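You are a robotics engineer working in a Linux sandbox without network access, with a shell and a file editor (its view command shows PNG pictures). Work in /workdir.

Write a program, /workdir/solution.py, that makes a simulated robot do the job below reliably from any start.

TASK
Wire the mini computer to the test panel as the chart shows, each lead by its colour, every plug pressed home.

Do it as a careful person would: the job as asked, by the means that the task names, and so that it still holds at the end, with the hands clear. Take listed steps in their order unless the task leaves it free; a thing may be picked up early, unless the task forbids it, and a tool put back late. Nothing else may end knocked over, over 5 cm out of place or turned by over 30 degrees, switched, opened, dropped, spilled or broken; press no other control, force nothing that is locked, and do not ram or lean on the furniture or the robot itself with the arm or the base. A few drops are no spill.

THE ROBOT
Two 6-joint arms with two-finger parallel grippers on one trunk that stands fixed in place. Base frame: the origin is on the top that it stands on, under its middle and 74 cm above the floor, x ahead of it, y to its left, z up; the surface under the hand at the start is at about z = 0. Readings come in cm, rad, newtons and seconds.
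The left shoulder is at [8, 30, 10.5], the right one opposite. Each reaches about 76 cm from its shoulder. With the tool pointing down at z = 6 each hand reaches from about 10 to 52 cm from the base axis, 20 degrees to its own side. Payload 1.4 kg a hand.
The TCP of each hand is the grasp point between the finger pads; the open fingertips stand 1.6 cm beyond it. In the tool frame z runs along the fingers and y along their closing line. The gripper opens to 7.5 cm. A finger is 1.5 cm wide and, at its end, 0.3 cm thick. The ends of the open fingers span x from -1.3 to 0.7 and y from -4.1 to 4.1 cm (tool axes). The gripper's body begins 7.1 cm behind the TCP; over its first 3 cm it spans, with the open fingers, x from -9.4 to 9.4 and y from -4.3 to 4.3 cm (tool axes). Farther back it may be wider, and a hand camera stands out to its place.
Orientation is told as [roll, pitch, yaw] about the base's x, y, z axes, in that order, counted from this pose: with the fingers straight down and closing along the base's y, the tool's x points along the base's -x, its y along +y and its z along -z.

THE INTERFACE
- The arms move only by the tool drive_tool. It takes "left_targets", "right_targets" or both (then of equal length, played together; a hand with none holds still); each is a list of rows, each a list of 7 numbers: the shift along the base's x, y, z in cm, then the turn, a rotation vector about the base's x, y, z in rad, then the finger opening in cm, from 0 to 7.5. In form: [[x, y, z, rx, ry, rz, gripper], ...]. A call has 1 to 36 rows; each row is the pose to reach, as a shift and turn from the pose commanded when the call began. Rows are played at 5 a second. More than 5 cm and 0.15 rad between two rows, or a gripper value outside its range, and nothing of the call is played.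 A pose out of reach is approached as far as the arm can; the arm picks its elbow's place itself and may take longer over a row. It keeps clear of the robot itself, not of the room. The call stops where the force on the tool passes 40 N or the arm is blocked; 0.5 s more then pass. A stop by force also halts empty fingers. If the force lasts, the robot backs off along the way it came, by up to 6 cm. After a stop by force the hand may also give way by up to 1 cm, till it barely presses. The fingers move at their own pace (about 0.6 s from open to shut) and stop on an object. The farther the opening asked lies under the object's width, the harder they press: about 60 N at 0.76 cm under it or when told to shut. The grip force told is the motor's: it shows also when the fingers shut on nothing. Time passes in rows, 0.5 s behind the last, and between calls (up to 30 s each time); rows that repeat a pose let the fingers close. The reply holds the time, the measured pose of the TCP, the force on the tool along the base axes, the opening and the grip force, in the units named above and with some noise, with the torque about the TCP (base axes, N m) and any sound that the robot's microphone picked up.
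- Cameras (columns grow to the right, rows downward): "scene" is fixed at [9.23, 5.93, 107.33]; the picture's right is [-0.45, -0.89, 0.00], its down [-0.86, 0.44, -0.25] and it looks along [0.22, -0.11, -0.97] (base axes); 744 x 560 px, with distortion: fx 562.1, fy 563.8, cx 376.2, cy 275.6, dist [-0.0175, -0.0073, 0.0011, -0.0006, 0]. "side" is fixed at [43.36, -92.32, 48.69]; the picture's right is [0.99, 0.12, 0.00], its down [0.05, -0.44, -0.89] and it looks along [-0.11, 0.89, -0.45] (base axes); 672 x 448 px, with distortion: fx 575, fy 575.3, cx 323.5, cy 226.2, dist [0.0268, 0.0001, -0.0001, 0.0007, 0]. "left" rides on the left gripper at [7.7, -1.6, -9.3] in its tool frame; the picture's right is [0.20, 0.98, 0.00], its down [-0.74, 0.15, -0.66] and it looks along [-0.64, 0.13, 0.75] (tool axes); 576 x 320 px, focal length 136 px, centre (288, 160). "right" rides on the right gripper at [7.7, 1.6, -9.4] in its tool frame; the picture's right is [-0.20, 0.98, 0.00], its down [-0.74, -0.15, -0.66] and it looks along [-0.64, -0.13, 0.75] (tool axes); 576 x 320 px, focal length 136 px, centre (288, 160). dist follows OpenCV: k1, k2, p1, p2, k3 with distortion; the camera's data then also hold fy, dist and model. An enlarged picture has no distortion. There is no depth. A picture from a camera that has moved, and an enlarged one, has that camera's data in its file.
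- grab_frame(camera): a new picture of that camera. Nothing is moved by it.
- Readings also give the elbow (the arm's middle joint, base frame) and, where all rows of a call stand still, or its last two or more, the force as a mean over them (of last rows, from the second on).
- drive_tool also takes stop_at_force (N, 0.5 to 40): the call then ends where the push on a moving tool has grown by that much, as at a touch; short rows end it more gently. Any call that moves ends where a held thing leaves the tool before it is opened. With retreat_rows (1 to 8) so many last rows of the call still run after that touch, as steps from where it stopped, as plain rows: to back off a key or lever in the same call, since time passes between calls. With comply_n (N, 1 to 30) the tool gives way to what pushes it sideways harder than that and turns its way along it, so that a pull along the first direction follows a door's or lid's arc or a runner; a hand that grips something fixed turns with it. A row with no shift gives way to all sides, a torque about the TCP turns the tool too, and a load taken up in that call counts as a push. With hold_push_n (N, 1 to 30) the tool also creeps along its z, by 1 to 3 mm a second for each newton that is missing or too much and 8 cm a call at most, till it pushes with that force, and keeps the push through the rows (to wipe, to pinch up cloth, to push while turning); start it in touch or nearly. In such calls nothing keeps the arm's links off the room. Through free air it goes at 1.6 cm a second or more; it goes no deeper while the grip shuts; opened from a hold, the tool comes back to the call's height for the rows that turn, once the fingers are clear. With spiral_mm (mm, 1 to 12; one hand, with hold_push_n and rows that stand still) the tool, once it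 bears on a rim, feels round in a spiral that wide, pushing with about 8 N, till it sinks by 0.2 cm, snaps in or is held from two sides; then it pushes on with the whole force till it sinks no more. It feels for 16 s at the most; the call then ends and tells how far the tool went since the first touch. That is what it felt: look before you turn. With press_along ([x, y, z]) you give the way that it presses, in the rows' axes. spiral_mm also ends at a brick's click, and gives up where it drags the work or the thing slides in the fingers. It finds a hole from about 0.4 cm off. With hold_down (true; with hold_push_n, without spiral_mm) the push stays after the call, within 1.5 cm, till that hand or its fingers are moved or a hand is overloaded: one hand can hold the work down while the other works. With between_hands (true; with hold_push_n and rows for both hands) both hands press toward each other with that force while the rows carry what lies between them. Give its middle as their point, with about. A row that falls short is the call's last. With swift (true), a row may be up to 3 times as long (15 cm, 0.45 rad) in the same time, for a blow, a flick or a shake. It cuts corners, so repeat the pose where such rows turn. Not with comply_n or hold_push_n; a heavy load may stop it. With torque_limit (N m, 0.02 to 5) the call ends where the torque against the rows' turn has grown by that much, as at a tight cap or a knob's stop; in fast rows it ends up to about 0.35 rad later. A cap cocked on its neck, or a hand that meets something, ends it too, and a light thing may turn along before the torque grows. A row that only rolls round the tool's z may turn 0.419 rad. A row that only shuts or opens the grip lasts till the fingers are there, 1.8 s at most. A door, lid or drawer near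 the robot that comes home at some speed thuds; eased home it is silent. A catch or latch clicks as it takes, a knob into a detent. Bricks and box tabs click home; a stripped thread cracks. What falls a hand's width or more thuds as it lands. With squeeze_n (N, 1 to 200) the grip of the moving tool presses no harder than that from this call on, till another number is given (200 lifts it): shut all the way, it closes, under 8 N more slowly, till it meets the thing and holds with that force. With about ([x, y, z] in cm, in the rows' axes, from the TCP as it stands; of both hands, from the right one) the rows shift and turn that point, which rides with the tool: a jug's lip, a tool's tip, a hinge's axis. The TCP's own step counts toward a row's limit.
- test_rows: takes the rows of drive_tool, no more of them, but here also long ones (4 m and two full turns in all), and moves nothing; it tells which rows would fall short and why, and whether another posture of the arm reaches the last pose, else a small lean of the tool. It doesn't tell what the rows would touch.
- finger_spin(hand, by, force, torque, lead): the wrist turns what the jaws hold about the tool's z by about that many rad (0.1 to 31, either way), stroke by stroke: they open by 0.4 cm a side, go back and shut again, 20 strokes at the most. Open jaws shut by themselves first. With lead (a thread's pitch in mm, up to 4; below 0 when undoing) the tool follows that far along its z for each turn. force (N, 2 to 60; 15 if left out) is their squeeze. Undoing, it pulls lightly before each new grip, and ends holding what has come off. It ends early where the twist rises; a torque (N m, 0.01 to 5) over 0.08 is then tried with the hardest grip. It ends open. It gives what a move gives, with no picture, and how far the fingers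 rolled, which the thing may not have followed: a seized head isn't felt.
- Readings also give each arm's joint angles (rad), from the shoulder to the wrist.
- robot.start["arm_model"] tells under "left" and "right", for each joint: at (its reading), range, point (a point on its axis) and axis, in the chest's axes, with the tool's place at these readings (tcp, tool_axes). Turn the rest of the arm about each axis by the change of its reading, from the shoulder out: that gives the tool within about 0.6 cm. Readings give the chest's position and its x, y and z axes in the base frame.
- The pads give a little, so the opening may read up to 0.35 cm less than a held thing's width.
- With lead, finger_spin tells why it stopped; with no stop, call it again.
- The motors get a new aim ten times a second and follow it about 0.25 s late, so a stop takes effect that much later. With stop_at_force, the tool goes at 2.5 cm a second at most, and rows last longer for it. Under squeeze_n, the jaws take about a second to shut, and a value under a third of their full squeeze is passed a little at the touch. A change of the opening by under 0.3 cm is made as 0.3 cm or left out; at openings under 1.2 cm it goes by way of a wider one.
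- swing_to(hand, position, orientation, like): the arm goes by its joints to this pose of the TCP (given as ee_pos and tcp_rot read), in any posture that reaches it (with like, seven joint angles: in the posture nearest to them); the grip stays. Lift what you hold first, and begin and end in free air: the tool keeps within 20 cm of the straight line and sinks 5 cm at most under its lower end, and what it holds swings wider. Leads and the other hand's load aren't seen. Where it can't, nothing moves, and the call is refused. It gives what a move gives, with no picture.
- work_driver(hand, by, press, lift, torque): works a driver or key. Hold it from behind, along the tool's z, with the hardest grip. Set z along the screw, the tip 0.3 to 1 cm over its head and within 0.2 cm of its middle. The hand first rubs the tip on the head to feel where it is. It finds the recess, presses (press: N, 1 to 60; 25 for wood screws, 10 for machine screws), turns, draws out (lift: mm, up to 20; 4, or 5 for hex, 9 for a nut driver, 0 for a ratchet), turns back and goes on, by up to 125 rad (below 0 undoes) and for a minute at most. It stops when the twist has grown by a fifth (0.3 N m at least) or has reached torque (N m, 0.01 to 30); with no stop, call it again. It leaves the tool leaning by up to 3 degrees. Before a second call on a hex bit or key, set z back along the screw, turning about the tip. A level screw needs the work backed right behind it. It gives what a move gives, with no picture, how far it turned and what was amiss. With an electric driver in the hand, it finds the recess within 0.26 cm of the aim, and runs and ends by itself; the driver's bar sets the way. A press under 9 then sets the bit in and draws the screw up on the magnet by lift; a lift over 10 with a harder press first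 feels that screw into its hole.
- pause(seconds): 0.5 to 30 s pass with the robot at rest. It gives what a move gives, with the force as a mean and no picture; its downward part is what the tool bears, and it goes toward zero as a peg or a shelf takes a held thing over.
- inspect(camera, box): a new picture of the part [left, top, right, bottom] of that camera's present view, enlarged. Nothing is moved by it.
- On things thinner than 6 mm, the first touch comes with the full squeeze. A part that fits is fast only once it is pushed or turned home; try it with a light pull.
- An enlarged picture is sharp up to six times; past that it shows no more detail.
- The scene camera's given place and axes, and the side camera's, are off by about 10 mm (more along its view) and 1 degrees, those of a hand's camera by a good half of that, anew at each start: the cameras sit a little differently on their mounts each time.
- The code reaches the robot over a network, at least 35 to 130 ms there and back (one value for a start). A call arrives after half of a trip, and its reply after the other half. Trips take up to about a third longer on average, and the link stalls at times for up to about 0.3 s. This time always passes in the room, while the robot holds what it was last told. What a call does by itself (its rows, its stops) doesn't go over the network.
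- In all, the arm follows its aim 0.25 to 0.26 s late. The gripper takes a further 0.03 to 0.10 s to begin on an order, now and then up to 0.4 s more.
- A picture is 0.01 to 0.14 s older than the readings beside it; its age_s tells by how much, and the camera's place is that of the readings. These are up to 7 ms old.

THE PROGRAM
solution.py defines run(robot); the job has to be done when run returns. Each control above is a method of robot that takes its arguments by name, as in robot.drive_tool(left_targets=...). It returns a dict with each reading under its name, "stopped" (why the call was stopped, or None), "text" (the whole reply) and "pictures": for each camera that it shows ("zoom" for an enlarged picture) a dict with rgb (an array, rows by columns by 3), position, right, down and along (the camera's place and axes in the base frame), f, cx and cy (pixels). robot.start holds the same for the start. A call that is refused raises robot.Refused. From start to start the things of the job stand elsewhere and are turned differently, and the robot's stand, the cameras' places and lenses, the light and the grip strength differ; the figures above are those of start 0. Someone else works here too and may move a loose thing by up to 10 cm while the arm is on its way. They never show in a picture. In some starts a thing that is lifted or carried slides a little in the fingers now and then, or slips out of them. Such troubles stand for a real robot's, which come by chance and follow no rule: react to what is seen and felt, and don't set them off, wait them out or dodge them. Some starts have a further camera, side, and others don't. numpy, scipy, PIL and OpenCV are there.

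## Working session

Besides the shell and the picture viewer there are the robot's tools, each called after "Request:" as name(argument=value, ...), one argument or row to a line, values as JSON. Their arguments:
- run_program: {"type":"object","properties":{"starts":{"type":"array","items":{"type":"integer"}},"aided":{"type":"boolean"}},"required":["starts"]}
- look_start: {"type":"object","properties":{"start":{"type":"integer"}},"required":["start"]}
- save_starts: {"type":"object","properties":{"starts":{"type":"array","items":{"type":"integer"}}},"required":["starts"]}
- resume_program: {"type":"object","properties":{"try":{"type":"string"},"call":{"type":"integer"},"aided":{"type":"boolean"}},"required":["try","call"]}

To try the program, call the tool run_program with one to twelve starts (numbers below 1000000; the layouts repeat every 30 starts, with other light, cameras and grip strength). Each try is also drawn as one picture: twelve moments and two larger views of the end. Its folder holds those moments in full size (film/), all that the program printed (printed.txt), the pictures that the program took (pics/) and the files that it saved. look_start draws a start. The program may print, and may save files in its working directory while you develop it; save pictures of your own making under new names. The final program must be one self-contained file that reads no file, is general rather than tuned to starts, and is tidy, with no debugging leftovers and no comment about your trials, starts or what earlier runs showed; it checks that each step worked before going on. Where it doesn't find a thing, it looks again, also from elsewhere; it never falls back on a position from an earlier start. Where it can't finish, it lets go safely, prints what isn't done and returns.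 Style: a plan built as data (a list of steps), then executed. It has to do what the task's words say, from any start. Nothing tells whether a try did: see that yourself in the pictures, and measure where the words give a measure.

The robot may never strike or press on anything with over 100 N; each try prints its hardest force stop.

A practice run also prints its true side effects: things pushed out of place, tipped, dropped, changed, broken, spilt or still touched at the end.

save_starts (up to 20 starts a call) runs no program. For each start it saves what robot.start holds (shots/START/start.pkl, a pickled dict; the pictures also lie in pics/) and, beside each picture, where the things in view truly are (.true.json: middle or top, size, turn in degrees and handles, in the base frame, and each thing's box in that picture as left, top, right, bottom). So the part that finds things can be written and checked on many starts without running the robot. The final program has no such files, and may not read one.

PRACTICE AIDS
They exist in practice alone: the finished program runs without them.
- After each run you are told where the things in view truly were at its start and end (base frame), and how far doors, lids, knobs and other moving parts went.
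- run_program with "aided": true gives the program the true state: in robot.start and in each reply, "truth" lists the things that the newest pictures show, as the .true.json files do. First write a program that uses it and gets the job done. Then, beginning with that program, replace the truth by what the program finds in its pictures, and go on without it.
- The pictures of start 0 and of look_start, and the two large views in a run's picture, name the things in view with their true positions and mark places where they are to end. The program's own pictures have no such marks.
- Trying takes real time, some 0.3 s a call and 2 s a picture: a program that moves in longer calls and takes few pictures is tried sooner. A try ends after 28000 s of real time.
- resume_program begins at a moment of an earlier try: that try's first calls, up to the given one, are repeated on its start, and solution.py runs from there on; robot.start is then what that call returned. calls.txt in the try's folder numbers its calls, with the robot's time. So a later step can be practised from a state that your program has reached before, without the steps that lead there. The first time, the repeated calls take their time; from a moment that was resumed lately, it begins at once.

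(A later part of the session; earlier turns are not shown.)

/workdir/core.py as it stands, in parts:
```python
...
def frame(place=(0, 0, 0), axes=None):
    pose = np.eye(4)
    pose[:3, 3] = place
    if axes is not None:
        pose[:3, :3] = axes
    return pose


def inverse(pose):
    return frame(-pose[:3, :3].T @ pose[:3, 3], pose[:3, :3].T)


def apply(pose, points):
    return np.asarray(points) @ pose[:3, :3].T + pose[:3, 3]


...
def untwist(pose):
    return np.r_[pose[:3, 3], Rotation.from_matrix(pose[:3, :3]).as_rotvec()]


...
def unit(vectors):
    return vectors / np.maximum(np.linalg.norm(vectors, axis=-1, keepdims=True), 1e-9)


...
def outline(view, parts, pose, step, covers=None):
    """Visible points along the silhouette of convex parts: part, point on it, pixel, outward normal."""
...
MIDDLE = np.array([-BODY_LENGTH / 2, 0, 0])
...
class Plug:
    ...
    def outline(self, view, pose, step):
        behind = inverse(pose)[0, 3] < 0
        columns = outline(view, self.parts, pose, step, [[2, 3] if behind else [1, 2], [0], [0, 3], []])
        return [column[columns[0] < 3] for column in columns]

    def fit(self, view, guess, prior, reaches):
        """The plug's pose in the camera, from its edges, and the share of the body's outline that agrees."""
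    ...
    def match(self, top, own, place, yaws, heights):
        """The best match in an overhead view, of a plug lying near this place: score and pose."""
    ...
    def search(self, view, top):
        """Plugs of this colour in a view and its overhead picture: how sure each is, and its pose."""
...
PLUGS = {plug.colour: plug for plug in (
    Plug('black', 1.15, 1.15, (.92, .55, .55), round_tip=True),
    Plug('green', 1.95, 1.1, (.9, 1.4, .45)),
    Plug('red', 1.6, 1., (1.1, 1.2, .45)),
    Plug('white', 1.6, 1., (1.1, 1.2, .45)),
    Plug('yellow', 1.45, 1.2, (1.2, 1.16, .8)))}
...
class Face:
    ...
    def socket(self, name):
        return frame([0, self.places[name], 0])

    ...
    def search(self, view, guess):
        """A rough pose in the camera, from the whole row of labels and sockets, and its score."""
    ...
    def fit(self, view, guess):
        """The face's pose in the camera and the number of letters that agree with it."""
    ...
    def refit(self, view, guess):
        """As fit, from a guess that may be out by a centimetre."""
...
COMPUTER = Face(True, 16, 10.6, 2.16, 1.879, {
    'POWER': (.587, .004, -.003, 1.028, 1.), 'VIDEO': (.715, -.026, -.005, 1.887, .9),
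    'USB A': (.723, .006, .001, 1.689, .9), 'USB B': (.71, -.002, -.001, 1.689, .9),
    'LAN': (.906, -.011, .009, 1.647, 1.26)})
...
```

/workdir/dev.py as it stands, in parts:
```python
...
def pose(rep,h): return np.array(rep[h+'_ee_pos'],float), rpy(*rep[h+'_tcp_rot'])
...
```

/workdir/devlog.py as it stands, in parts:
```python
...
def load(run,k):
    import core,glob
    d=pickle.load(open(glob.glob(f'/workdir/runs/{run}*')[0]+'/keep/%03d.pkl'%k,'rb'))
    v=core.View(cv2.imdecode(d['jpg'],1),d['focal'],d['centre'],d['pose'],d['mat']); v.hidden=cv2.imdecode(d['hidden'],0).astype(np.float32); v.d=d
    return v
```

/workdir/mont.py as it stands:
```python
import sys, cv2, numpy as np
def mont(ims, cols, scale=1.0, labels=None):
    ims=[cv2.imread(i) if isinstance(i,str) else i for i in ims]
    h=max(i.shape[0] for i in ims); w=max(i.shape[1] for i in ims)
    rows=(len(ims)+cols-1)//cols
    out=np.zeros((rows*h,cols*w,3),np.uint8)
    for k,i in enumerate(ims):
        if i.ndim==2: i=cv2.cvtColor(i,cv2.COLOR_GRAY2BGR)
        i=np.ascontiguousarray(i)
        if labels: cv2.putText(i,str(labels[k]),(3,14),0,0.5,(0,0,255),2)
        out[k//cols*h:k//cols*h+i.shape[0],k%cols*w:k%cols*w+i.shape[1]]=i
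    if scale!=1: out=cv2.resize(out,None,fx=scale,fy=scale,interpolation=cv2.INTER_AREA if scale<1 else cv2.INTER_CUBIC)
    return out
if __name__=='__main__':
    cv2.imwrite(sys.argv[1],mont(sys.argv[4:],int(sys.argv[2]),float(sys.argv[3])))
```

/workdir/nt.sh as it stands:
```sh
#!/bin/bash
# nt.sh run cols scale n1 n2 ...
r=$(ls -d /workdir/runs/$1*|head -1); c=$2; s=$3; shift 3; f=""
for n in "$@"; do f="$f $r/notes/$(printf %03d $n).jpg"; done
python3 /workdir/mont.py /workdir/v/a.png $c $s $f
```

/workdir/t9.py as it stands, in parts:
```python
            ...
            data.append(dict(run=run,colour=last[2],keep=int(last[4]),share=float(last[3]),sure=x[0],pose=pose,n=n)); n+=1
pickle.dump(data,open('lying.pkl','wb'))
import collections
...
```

```bash
cd /workdir; cat > t10.py <<'E'
import pickle,sys,numpy as np,cv2,core,devlog
from core import *
data=[d for d in pickle.load(open('lying.pkl','rb')) if d['colour']=='black' and d['n']==1]
P=PLUGS['black']; ims=[]
for d in data[::2]:
    v=devlog.load(d['run'],d['keep']); g=inverse(v.pose)@d['pose']
    sight=unit(apply(g,MIDDLE)); res=[]
    for far in np.arange(-2,1.1,.5):
        p,s=P.fit(v,frame(sight*far)@g,[1,1,1,.05,.05,.1],(8,6,4,3,2,2)); res.append((s,p))
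    s,p=max(res,key=lambda r:r[0])
    print(d['run'],d['keep'],d['share'],np.round([r[0] for r in res],2),np.round([apply(v.pose@r[1],MIDDLE)[2] for r in res],2))
    px=P.outline(v,p,3)[2]; c=px.mean(0)
    im=cv2.resize((255*(cv2.getRectSubPix(v.rgb,(200,200),tuple(c))/130).clip(0,1)**.6)[...,::-1].astype(np.uint8),None,fx=2.2,fy=2.2,interpolation=cv2.INTER_CUBIC)
    for q in px: cv2.circle(im,tuple(np.round((q-c+99.5+.5)*2.2-.5).astype(int)),1,(255,0,255),-1)
    cv2.putText(im,'%.2f'%s,(5,20),0,.7,(0,0,0),2); ims.append(im)
cv2.imwrite('v/a.png',np.vstack([np.hstack(ims[i:i+4]) for i in range(0,12,4)]))
E
python3 t10.py
```

```text
020_start0 21 0.54 [0.4  0.41 0.81 0.57 0.61 0.57 0.6 ] [ 0.31 -0.19  0.76 -0.41 -0.51 -0.5  -0.5 ]
021_start0 24 0.76 [0.78 0.75 0.75 0.77 0.76 0.76 0.75] [0.76 0.75 0.75 0.76 0.75 0.75 0.76]
022_start18 29 0.59 [0.56 0.59 0.57 0.57 0.57 0.54 0.56] [0.27 0.28 0.29 0.27 0.29 0.35 0.34]
022_start4 34 0.53 [0.53 0.53 0.54 0.54 0.54 0.54 0.54] [0.83 0.83 0.83 0.84 0.84 0.83 0.83]
022_start4 52 0.51 [0.42 0.53 0.52 0.53 0.52 0.52 0.52] [1.67 1.44 1.43 1.44 1.42 1.42 1.42]
022_start4 91 0.51 [0.5  0.48 0.51 0.49 0.49 0.49 0.48] [ 1.06 -0.03 -0.06 -0.06 -0.07 -0.11 -0.04]
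022_start4 113 0.55 [0.54 0.55 0.53 0.64 0.64 0.55 0.56] [1.23 1.21 1.22 1.19 1.2  1.21 1.21]
022_start4 143 0.6 [0.6  0.62 0.6  0.62 0.62 0.6  0.55] [0.86 0.9  0.85 0.89 0.89 0.86 0.74]
022_start4 191 0.51 [0.54 0.56 0.55 0.53 0.53 0.53 0.53] [-0.46 -0.46 -0.41 -0.39 -0.4  -0.4  -0.36]
022_start4 208 0.56 [0.55 0.56 0.56 0.56 0.56 0.53 0.57] [-0.3  -0.31 -0.22 -0.18 -0.15 -0.12 -0.2 ]
022_start9 26 0.61 [0.55 0.58 0.56 0.57 0.56 0.57 0.57] [0.61 0.6  0.6  0.61 0.6  0.59 0.6 ]
022_start9 75 0.59 [0.59 0.61 0.59 0.6  0.59 0.61 0.58] [1.14 1.14 1.13 1.14 1.14 1.13 1.14]
```

View /workdir/v/a.png

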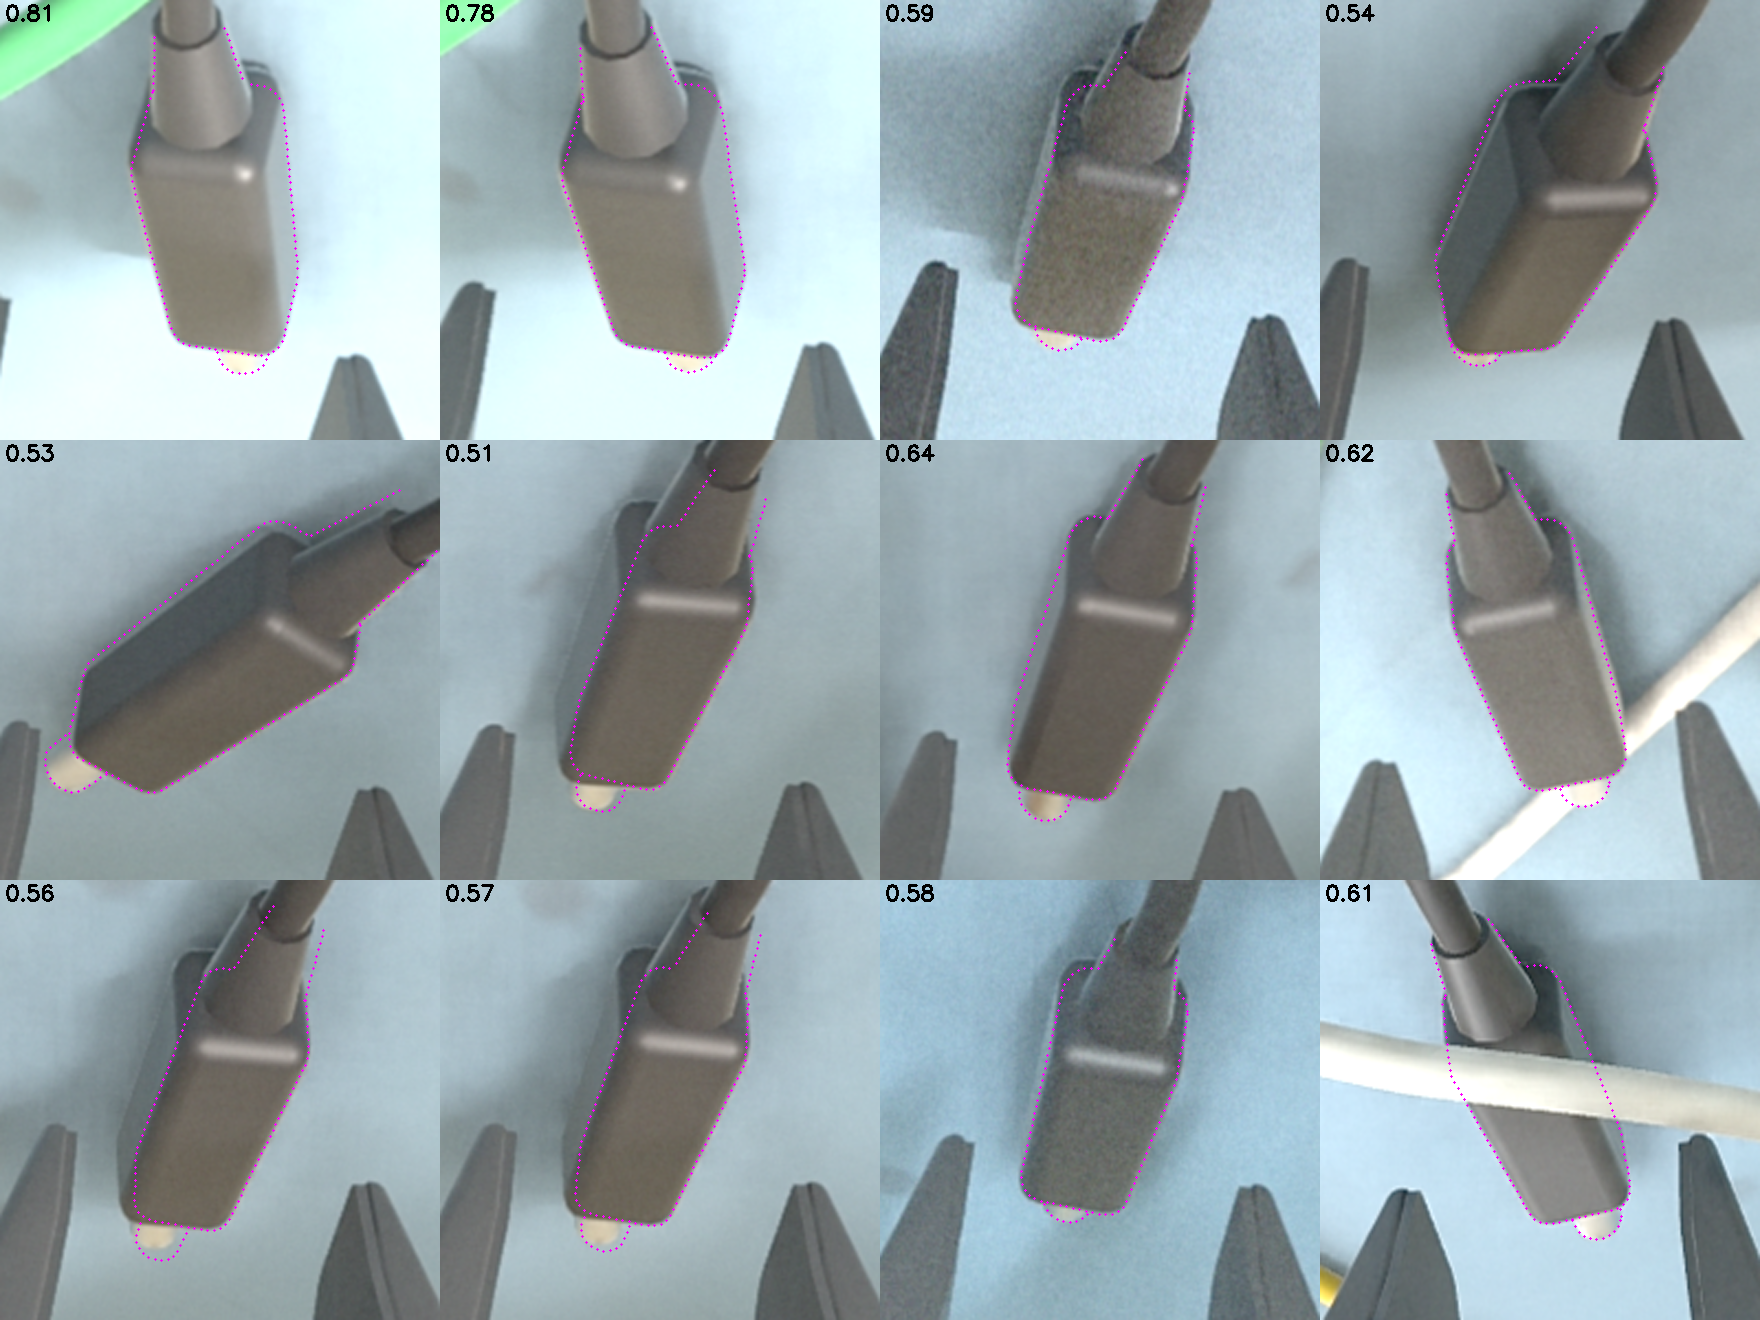

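```bash
cd /workdir; grep -E "^check|^face" runs/022_start4*/out.txt runs/022_start9/out.txt runs/022_start18/out.txt runs/021*/out.txt | cut -c1-150; grep -B1 -E "^check" runs/022_start4/out.txt | grep note; cat runs/022_start4/printed.txt | tail -5
```

```text
runs/022_start4/out.txt:face 21 [36.25 19.4   4.98 -0.   -0.05 -0.01] [35.67 19.45  4.55  0.    0.   -0.01]
runs/022_start4/out.txt:face 34 [ 35.7  -25.11   4.5   -0.    -0.01  -0.01] [ 35.57 -25.08   4.55   0.     0.    -0.01]
runs/022_start4/out.txt:face 34 [ 35.68 -25.04   4.48  -0.01  -0.01  -0.  ] [ 35.53 -24.98   4.55   0.     0.    -0.  ]
runs/022_start4/out.txt:check black 0.833 [ 0.04 -0.03  0.02]
runs/022_start4/out.txt:check green 0.831 [ 0.   -0.01  0.07]
runs/022_start4/out.txt:check red 0.907 [0.07 0.03 0.03]
runs/022_start4/out.txt:check white 1.0 [-0.05  0.02  0.01]
runs/022_start4/out.txt:check yellow 0.923 [-0.02 -0.03  0.  ]
runs/022_start4/out.txt:face 21 [36.2  19.29  4.92 -0.   -0.04 -0.02] [35.66 19.32  4.55  0.    0.   -0.02]
runs/022_start4/out.txt:check green 1.0 [-0.07 -0.07 -0.02]
runs/022_start4/out.txt:check red 1.0 [-0.04 -0.06 -0.02]
runs/022_start4/out.txt:check white 0.358 [-0.21  0.13  0.02]
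runs/022_start4/out.txt:check yellow 0.964 [-0.07  0.   -0.01]
runs/022_start9/out.txt:face 21 [40.3  15.77  3.83 -0.    0.02  0.03] [40.59 15.83  4.55  0.    0.    0.03]
runs/022_start9/out.txt:face 34 [ 40.78 -30.61   4.63  -0.05  -0.03   0.02] [ 40.46 -30.03   4.55   0.     0.     0.02]
runs/022_start9/out.txt:face 34 [ 40.8  -30.56   4.62  -0.05  -0.03   0.03] [ 40.46 -29.91   4.55   0.     0.     0.03]
runs/022_start9/out.txt:check black 0.895 [-0.   -0.01  0.01]
runs/022_start9/out.txt:check green 0.875 [-0.02  0.02  0.03]
runs/022_start9/out.txt:check red 0.722 [ 0.07 -0.01  0.02]
runs/022_start9/out.txt:check white 1.0 [-0.03  0.02 -0.01]
runs/022_start9/out.txt:check yellow 0.892 [0.03 0.   0.02]
runs/022_start9/out.txt:face 21 [40.22 15.55  3.78 -0.    0.02  0.02] [40.56 15.55  4.55  0.    0.    0.02]
runs/022_start9/out.txt:check black 0.75 [-0.11 -0.02 -0.  ]
runs/022_start9/out.txt:check green 1.0 [-0.07  0.01  0.01]
runs/022_start9/out.txt:check red 1.0 [-0.04 -0.05  0.  ]
runs/022_start9/out.txt:check white 1.0 [-0.05  0.03  0.  ]
runs/022_start9/out.txt:check yellow 0.86 [-0.06 -0.01  0.03]
runs/022_start18/out.txt:face 21 [40.08 20.74  3.86 -0.02  0.02  0.07] [40.3  21.01  4.55  0.    0.    0.07]
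runs/022_start18/out.txt:face 32 [ 41.08 -25.24   4.83   0.03  -0.03  -0.07] [ 40.69 -25.56   4.55   0.     0.    -0.07]
runs/022_start18/out.txt:face 32 [ 41.09 -25.06   4.82   0.02  -0.03  -0.06] [ 40.71 -25.37   4.55   0.     0.    -0.06]
runs/022_start18/out.txt:check black 0.86 [0.03 0.01 0.01]
runs/022_start18/out.txt:check green 0.837 [-0.02 -0.01  0.03]
runs/022_start18/out.txt:check red 0.943 [ 0.05 -0.02  0.02]
runs/022_start18/out.txt:check white 0.974 [-0.08 -0.02 -0.  ]
runs/022_start18/out.txt:check yellow 0.889 [-0.03 -0.04  0.  ]
runs/022_start18/out.txt:face 21 [40.06 20.42  3.78 -0.02  0.02  0.06] [40.34 20.72  4.55  0.    0.    0.06]
runs/022_start18/out.txt:check black 0.707 [-0.05 -0.   -0.  ]
runs/022_start18/out.txt:check green 1.0 [-0.08 -0.01  0.01]
runs/022_start18/out.txt:check red 0.949 [-0.06 -0.01 -0.01]
runs/022_start18/out.txt:check white 1.0 [-0.08  0.01  0.01]
runs/022_start18/out.txt:check yellow 0.872 [-0.03  0.01  0.02]
runs/021_start0/out.txt:face 21 [40.8  15.79  4.32  0.02 -0.01  0.02] [40.71 15.56  4.55  0.    0.    0.02]
runs/021_start0/out.txt:face 31 [ 40.86 -29.34   4.68   0.05  -0.03  -0.  ] [ 40.53 -29.92   4.55   0.     0.    -0.  ]
runs/021_start0/out.txt:face 32 [ 40.88 -29.25   4.71   0.04  -0.03   0.  ] [ 40.53 -29.79   4.55   0.     0.     0.  ]
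runs/021_start0/out.txt:check black 0.683 [-0.01 -0.05 -0.  ]
runs/021_start0/out.txt:check green 0.814 [ 0.01 -0.    0.03]
runs/021_start0/out.txt:check red 0.684 [ 0.02 -0.01  0.03]
runs/021_start0/out.txt:check white 1.0 [-0.04  0.02 -0.  ]
runs/021_start0/out.txt:check yellow 0.974 [-0.04 -0.02  0.03]
runs/021_start0/out.txt:face 21 [40.71 15.6   4.28  0.02 -0.01  0.01] [40.61 15.37  4.55  0.    0.    0.01]
runs/021_start0/out.txt:check black 0.514 [-0.14 -0.02 -0.01]
runs/021_start0/out.txt:check green 0.925 [-0.07 -0.03  0.01]
runs/021_start0/out.txt:check red 1.0 [-0.08 -0.04  0.01]
runs/021_start0/out.txt:check white 1.0 [-0.04  0.   -0.  ]
runs/021_start0/out.txt:check yellow 0.791 [-0.02  0.01  0.02]
  note 189 plug black 0.83 keep 182
  note 190 plug green 0.83 keep 182
  note 191 plug red 0.91 keep 182
  note 192 plug white 1.00 keep 182
  note 193 plug yellow 0.92 keep 182
  note 195 plug green 1.00 keep 183
  note 196 plug red 1.00 keep 183
  note 197 plug white 0.36 keep 183
  note 198 plug yellow 0.96 keep 183
The left hand was to plug the black lead into POWER, but: the plug sits askew in the fingers
The left hand was to plug the black lead into POWER, but: the plug does not go in
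The left hand was to plug the black lead into POWER, but: the plug sits askew in the fingers
The left hand was to plug the black lead into POWER, but: the plug does not go in
Not done: the black lead is not in POWER
```

View /workdir/runs/022_start4/film.png

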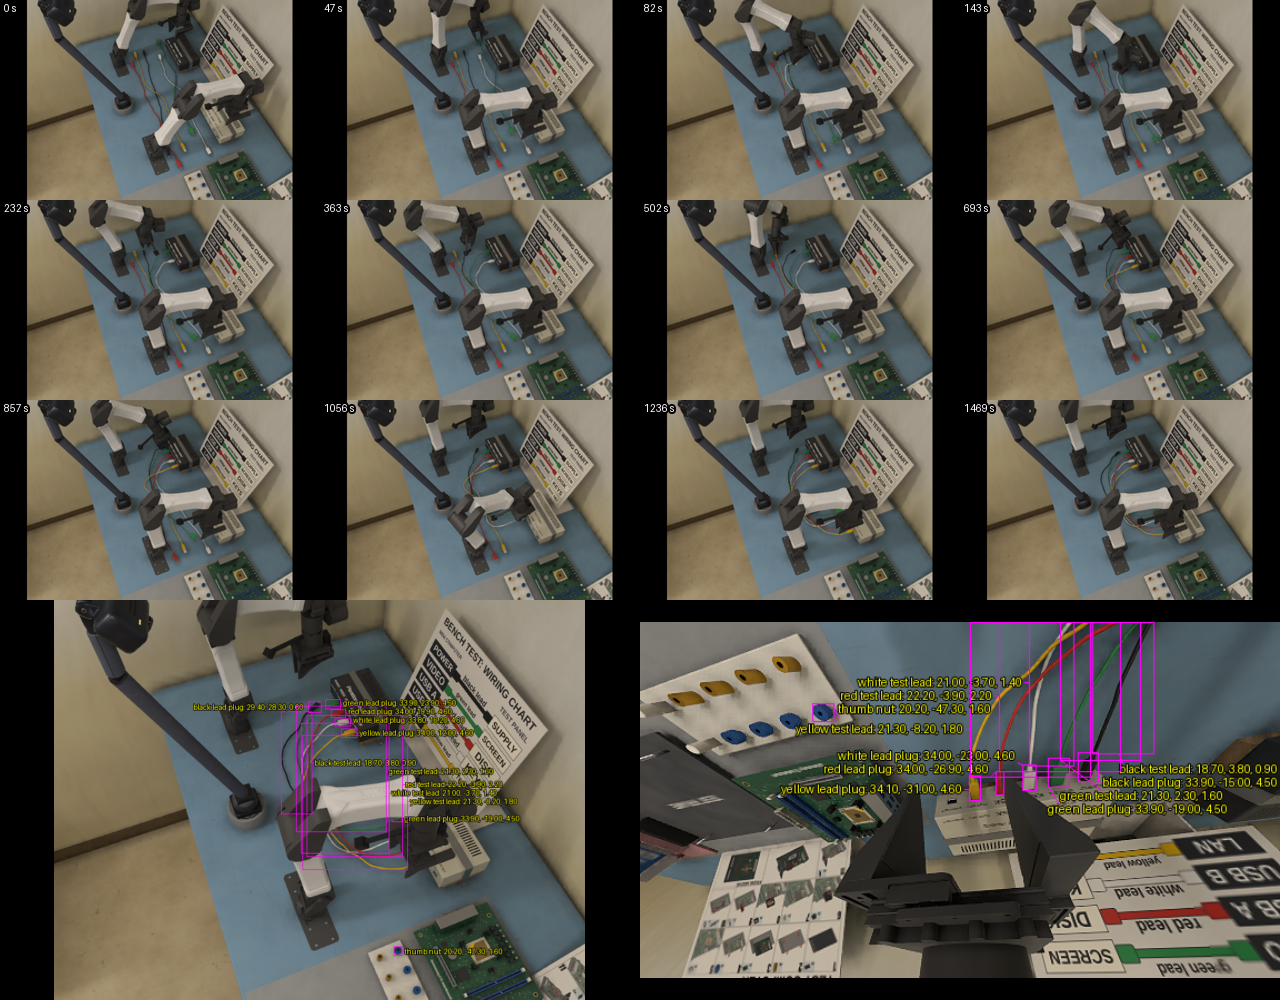

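```bash
cd /workdir; cat > t11.py <<'E'
import re,sys,numpy as np,cv2,core,devlog
from core import *
np.set_printoptions(precision=2,suppress=True)
run='022_start4'; t=0; fp=frame([36,19.4,4.8])
for l in open('runs/%s/out.txt'%run):
    m=re.search(r' t ([\d.]+) at',l)
    if m: t=float(m[1])
    m=re.match(r'\s+note (\d+) face (\d+)/\d+ keep (\d+)',l)
    if m and 62<t<640:
        v=devlog.load(run,int(m[3]))
        if v.d['name']!='left': continue
        g=inverse(v.pose)@fp; p,c=COMPUTER.refit(v,g)
        if c<5: p,c=COMPUTER.fit(v,COMPUTER.search(v,g)[1])
        fp=v.pose@p
        home=p@COMPUTER.socket('USB B'); q,s=PLUGS['white'].fit(v,home,[.3,.1,.1,.05,.05,.1],(8,6,4,3,2))
        print(t,m[1],c,round(s,2),untwist(inverse(home)@q)*[1,1,1,57,57,57])
E
python3 t11.py; sed -n '68,92p' runs/022_start4*/out.txt | sed -E 's/ +/ /g; s/wall.*//' | cut -c1-170
```

```text
84.2 11 7 0.0 [0. 0. 0. 0. 0. 0.]
87.5 12 10 0.0 [0. 0. 0. 0. 0. 0.]
210.4 30 8 0.87 [-0.32  0.13  0.03  0.1  -0.53 -7.6 ]
213.8 31 9 0.84 [-0.33  0.14  0.03 -0.54 -0.42 -7.61]
248.1 35 9 0.67 [  0.12  -0.11  -0.18  -1.73   4.63 -12.71]
251.4 36 8 0.73 [  0.21  -0.17  -0.21  -1.5    3.29 -11.7 ]
260.3 37 8 0.86 [  0.07  -0.1   -0.15  -1.52   1.9  -10.57]
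275.0 39 8 0.8 [-0.09  0.04 -0.06 -1.18 -1.29 -6.9 ]
278.3 40 7 0.83 [  0.15  -0.14  -0.18  -1.99   2.89 -11.46]
287.0 41 8 0.77 [  0.14  -0.16  -0.19  -2.84   3.42 -12.35]
293.0 42 8 0.72 [  0.21  -0.19  -0.22  -1.97   4.5  -13.18]
330.2 47 10 0.84 [-0.05  0.05 -0.04 -2.2  -1.11 -6.57]
333.5 48 9 0.6 [ -0.02  -0.16  -0.08  -0.15  -1.16 -11.31]
377.9 53 9 0.67 [  0.06  -0.05  -0.15  -2.56   3.14 -10.75]
381.2 54 9 0.54 [  0.13  -0.25  -0.19  -2.37   4.2  -15.39]
390.0 55 9 0.52 [  0.16  -0.25  -0.21  -2.63   5.23 -15.68]
396.0 56 9 0.51 [  0.11  -0.23  -0.18  -2.67   3.97 -14.8 ]
403.8 58 9 0.68 [  0.16  -0.1   -0.17  -3.01   3.2  -10.89]
407.1 59 8 0.52 [  0.23  -0.28  -0.24  -1.38   5.6  -15.8 ]
413.1 60 8 0.68 [-0.3   0.18  0.03  0.31 -4.75 -3.27]
419.1 61 8 0.49 [  0.19  -0.28  -0.21  -1.04   3.44 -14.96]
455.5 66 11 0.86 [ 0.06 -0.04 -0.06 -1.13 -1.53 -7.05]
458.8 67 10 0.89 [-0.02  0.02 -0.04 -0.54 -3.67 -3.87]
464.7 68 9 0.85 [ 0.03 -0.02 -0.05 -1.92 -2.94 -5.39]
530.9 78 10 0.0 [0. 0. 0. 0. 0. 0.]
534.5 79 9 1.0 [-0.47  0.03  0.04 -0.27  0.99 -6.18]
599.8 89 6 1.0 [-0.31  0.07  0.01 -0.15 -0.25 -8.09]
603.1 90 10 1.0 [-0.31  0.08  0.01  0.6   0.13 -7.83]
637.0 94 10 0.81 [-0.1   0.06 -0.06 -1.17 -1.27 -7.24]
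 play left 14 t 82.4 at [22.5 15.77 8.28] err [ 0.24 0.16 -0.04 0.95 0.28 1.32] F [2.6, -1.3, 0.7] gap 1.49 
 note 10 plug white 0.63 keep 13
held 0.626 [ 0.31 0.03 -0.03 0.08 -0.31 0.82]
 play left 5 t 84.2 at [29.07 15.4 5.87] err [-0.37 -0.12 -0.14 0.24 1.69 0.27] F [0.9, -2.4, 0.7] gap 1.49 
 note 11 face 7/7 keep 14
sight 7
 play left 12 t 87.5 at [30.49 15.41 6.13] err [-0.2 0.12 -0.27 0.22 0.47 -0.04] F [-0.5, -0.4, -1.3] gap 1.49 
 note 12 face 10/10 keep 15
sight 10
tip [-0.94 0.16 -0.11 0.09 0.31 0.23]
 play left 11 t 90.6 at [30.59 15.25 6.18] err [-0.18 0.08 -0.24 0.13 0.47 -0.07] F [-0.3, 0.6, -1.0] gap 1.49 
tip [-0.82 -0.01 -0. -0.09 0.1 -0.01]
 play left 11 t 93.5 at [31.43 15.29 6.24] err [-0.25 0.13 -0.23 0.17 0.54 -0.2 ] F [0.2, 1.3, -0.3] gap 1.49 
tip [ 0.02 0.03 0.01 0.01 0.1 -0.13]
 play left 11 t 96.3 at [31.49 15.23 6.24] err [-0.12 0.02 -0.24 0.05 0.34 -0.06] F [-0.1, 0.0, -1.5] gap 1.49 
 play left 1 t 97.2 at [31.48 15.24 6.24] err [-0.19 0.09 -0.24 0.15 0.45 -0.07] F [0.3, 0.7, -0.7] gap 1.49 
tip [ 0.08 -0.02 0.02 -0.09 -0.01 -0.12]
 play left 18 t 100.5 at [32.56 15.41 6.32] err [ 0.9 0.25 -0.16 0.2 -1.61 1.13] F [0.4, -0.2, -3.3] gap 1.49 snap 
STOP stopped in row 14 (left hand): the arm was blocked; the commanded pose is now the measured one
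 play left 1 t 101.3 at [32.52 15.4 6.27] err [-0.22 0.07 -0.3 0.2 0.62 -0.1 ] F [-1.7, 0.1, -3.1] gap 1.49 
tip [ 1.16 0.25 0.13 0.12 -1.9 1.03]
 play left 4 t 103.0 at [32.75 15.59 6.35] err [ 0.01 0.26 -0.22 0.63 0.1 0.29] F [-0.2, -1.4, -1.0] gap 2.77 
DONE white snap
 play left 3 t 104.2 at [31.54 15.5 12.46] err [ 0.8 0.17 -0.11 0.13 -1.43 -0.01] F [0.9, 1.2, -1.3] gap 2.77 
STEP left plug the green lead into VIDEO 104.2 
```

```bash
cd /workdir; sed -n '92,166p' runs/022_start4*/out.txt | sed -E 's/ +/ /g; s/wall.*//' | cut -c1-150 | grep -vE "^ test"; ./nt.sh 022_start4 3 1 13 14 15 16 17 18 19 20 21 22 23 24 25 26 27
```

```text
STEP left plug the green lead into VIDEO 104.2 
 play left 17 t 108.6 at [30.97 35.02 6.88] err [ 0.58 -0.01 0.68 0.74 0.56 -0.33] F [0.0, -0.1, 1.4] gap 3.27 
 note 13 plug green 0.00 keep 16
lying 0.0 [32.58 33.34 1.35] [ 0. -0. 101.46]
SETBACK the plug is not where it was
 play left 3 t 110.1 at [30.93 35.03 10.04] err [ 0.54 0. -0.46 0.64 1.57 -0.22] F [0.0, -0.7, -2.4] gap 3.27 
STEP left plug the green lead into VIDEO 110.1 
 play left 15 t 113.8 at [33.46 28.23 13.31] err [ 0.46 0.51 0.31 1.28 -2.15 1.33] F [-4.1, -0.1, -2.4] gap 7.46 
 note 14 survey keep 17
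survey 1 black 0.55 (23.0 32.1) 75 green 0.74 (36.0 27.1) 98 red 0.55 (13.0 25.6) 89 yellow 0.55 (17.2 31.3) 83
 play left 2 t 116.0 at [33.45 28.21 13.34] err [ 0.45 0.49 0.34 1.1 -2.1 0.93] F [-2.6, 0.4, -1.8] gap 7.46 
 note 15 survey keep 18
 play left 5 t 119.1 at [21.05 28.18 12.25] err [ 1.05 0.46 0.25 1.07 -1.88 -0.26] F [2.2, 0.8, 0.9] gap 7.46 
 note 16 survey keep 19
survey 2 black 0.71 (22.7 31.8) 81 green 0.67 (36.0 26.9) 98 red 0.87 (13.0 25.7) 89 yellow 0.83 (17.2 31.4) 81
 note 17 trace keep 19
SHIFT green 15 2.136
 play left 26 t 127.2 at [32.32 11.59 7.01] err [ 0.76 0.35 0.91 -1.37 0.33 0.81] F [0.2, -0.1, 2.1] gap 1.85 
 note 18 cord 0.83 keep 20
cord 0.833 [30.11 13.29 0. ] 37.391
grasp [0. 0. 3.14]
 play left 14 t 130.9 at [31.03 13.25 3.98] err [ 0.54 -0.07 0.27 -2.24 0.8 0.07] F [0.5, -1.6, 0.8] gap 1.85 
 play left 11 t 133.8 at [30.69 13.38 3.63] err [ 0.72 -0.07 0.28 -2.13 0.42 -0.11] F [0.1, -0.8, 0.0] gap 1.85 
 note 19 cord 0.85 keep 21
cord 0.846 [30.14 13.24 0. ] 29.37
 play left 13 t 137.2 at [30.66 13.34 1.89] err [ 0.81 -0.21 0.81 -2.27 0.11 -0.05] F [-0.3, -1.1, 2.8] gap 1.85 
 play left 4 t 138.8 at [30.64 13.36 1.87] err [ 0.79 -0.19 0.79 -2.33 0.21 -0.04] F [-0.9, -1.8, 2.9] gap 0.0 
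grip -0.54 [ 0.23 0.14 -0.27]
 play left 4 t 140.4 at [30.33 13.89 1.87] err [ 0.48 0.34 0.79 -0.98 0.84 0.13] F [-1.1, -0.6, 3.8] gap 1.75 
 play left 11 t 143.3 at [30.31 13.88 1.84] err [ 0.46 0.33 1.2 -0.88 0.43 0.07] F [-1.0, -0.7, 7.5] gap 1.75 
 play left 4 t 144.9 at [30.6 13.54 1.83] err [ 0.75 -0.01 1.19 -1.77 -0.2 0. ] F [-0.9, -0.3, 6.2] gap 0.0 
grip -0.54 [ 0.29 -0.04 -0.23]
 play left 4 t 147.4 at [30.19 14.06 1.91] err [ 0.34 0.51 1.27 -0.3 0.56 0.13] F [-1.4, -0.4, 3.2] gap 1.78 
SETBACK the fingers did not close on the lead alone
 play left 4 t 148.8 at [30.61 13.57 10.28] err [ 0.65 0.21 -0.22 -0.88 0.89 0.13] F [0.5, 0.3, -0.7] gap 1.82 
STEP left plug the green lead into VIDEO 148.8 
 play left 24 t 154.3 at [33.42 27.79 13.33] err [ 0.42 0.07 0.33 0.15 -1.88 -1.08] F [-3.9, -0.4, -1.5] gap 7.49 
 note 20 survey keep 22
survey 1 black 0.55 (22.7 31.8) 81 green 0.68 (36.0 26.5) 89 red 0.55 (13.0 25.7) 89 yellow 0.55 (17.2 31.4) 81
 play left 2 t 156.5 at [33.43 27.77 13.34] err [ 0.43 0.05 0.34 0.21 -1.88 -0.79] F [-5.1, 0.0, -1.5] gap 7.49 
 note 21 survey keep 23
 play left 5 t 159.2 at [20.88 28.07 12.37] err [ 0.88 0.35 0.37 0.68 -1.88 -0.03] F [2.2, 0.3, 1.5] gap 7.49 
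 note 22 survey keep 24
survey 2 black 0.70 (22.7 31.8) 81 green 0.75 (36.0 26.7) 89 red 0.87 (13.0 25.7) 89 yellow 0.83 (17.2 31.4) 81
 note 23 trace keep 24
SHIFT green 18 1.484
 play left 23 t 166.7 at [26.86 12.97 6.86] err [ 0.77 0.44 0.76 -1.41 0.13 0.74] F [-0.3, 0.6, 1.5] gap 1.78 
 note 24 cord 0.80 keep 25
cord 0.799 [26.51 11.73 0. ] 48.174
grasp [0. 0. 3.14]
 play left 13 t 170.3 at [26.71 12.48 3.38] err [ 0.5 0.33 0.12 -1.39 0.62 0.17] F [-0.8, 1.3, -1.4] gap 1.78 
 play left 11 t 173.1 at [26.95 12.22 3.51] err [ 0.57 0.28 0.18 -1.36 0.61 0.11] F [-0.4, -1.0, 0.0] gap 1.78 
 note 25 cord 0.73 keep 26
cord 0.727 [26.43 11.8 0. ] 48.174
 play left 13 t 176.5 at [27.03 12.22 1.81] err [ 0.72 0.22 0.65 -1.8 0.02 0.05] F [-0.5, 0.9, 2.9] gap 1.78 
 play left 4 t 178.2 at [27.09 12.15 1.83] err [ 0.78 0.15 0.67 -1.95 -0.15 0.04] F [-0.6, 0.2, 0.7] gap 0.17 
grip -0.37 [ 0.44 0.26 -0.23]
 play left 7 t 180.2 at [26.91 12.34 10.74] err [ 0.53 0.4 -0.42 -0.64 0.97 -0.05] F [-0.2, 0.9, -1.5] gap 0.17 
bed [29.16 24.49 0.55] 77.349 5.163
 play left 10 t 183.1 at [17.89 6.74 3.19] err [ 0.59 0.23 0.76 -1.48 0.41 -0.06] F [-0.1, 0.5, 0.8] gap 0.17 
laid 0.17
 play left 4 t 184.5 at [17.96 6.63 3.15] err [ 0.66 0.12 0.72 -1.75 0.29 0.06] F [0.0, -0.3, 1.9] gap 1.49 
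 play left 4 t 185.9 at [17.97 6.94 10.17] err [ 0.75 0.32 -0.33 -0.8 0.62 -0.07] F [0.1, 0.5, -0.9] gap 1.49 
 play left 23 t 191.2 at [33.4 27.83 13.25] err [ 0.4 0.11 0.25 0.39 -2. -0.56] F [-2.5, 0.0, -2.0] gap 7.49 
 note 26 survey keep 27
survey 1 black 0.55 (22.7 31.8) 81 green 0.82 (29.0 22.0) 53 red 0.55 (13.0 25.7) 89 yellow 0.55 (17.2 31.4) 81
 play left 13 t 195.5 at [28.84 21.29 7. ] err [ 0.55 0.19 0.8 0.62 -0.02 -0.06] F [0.8, 0.6, 1.9] gap 3.3 
 note 27 plug green 0.79 keep 28
lying 0.89 [28.87 21.1 0.67] [-0.93 0.14 54.67]
grasp [ 0. -0.46 0. ]
 play left 13 t 199.1 at [28.57 20.28 3.71] err [ 0.51 0.22 0.17 1.62 -0.12 0.28] F [0.3, 0.1, -1.2] gap 3.3 
 note 28 plug green 0.92 keep 29
lying 0.888 [28.75 20.98 0.72] [-1.08 0.1 54.64]
 play left 13 t 202.7 at [28.45 20.21 1.96] err [ 0.78 0.36 0.5 1.7 -0.87 0.46] F [-1.3, 0.5, 1.2] gap 3.3 
 play left 4 t 204.3 at [28.44 20.19 1.96] err [ 0.77 0.34 0.5 1.7 -0.87 0.46] F [-0.9, 1.2, 0.7] gap 1.88 
```

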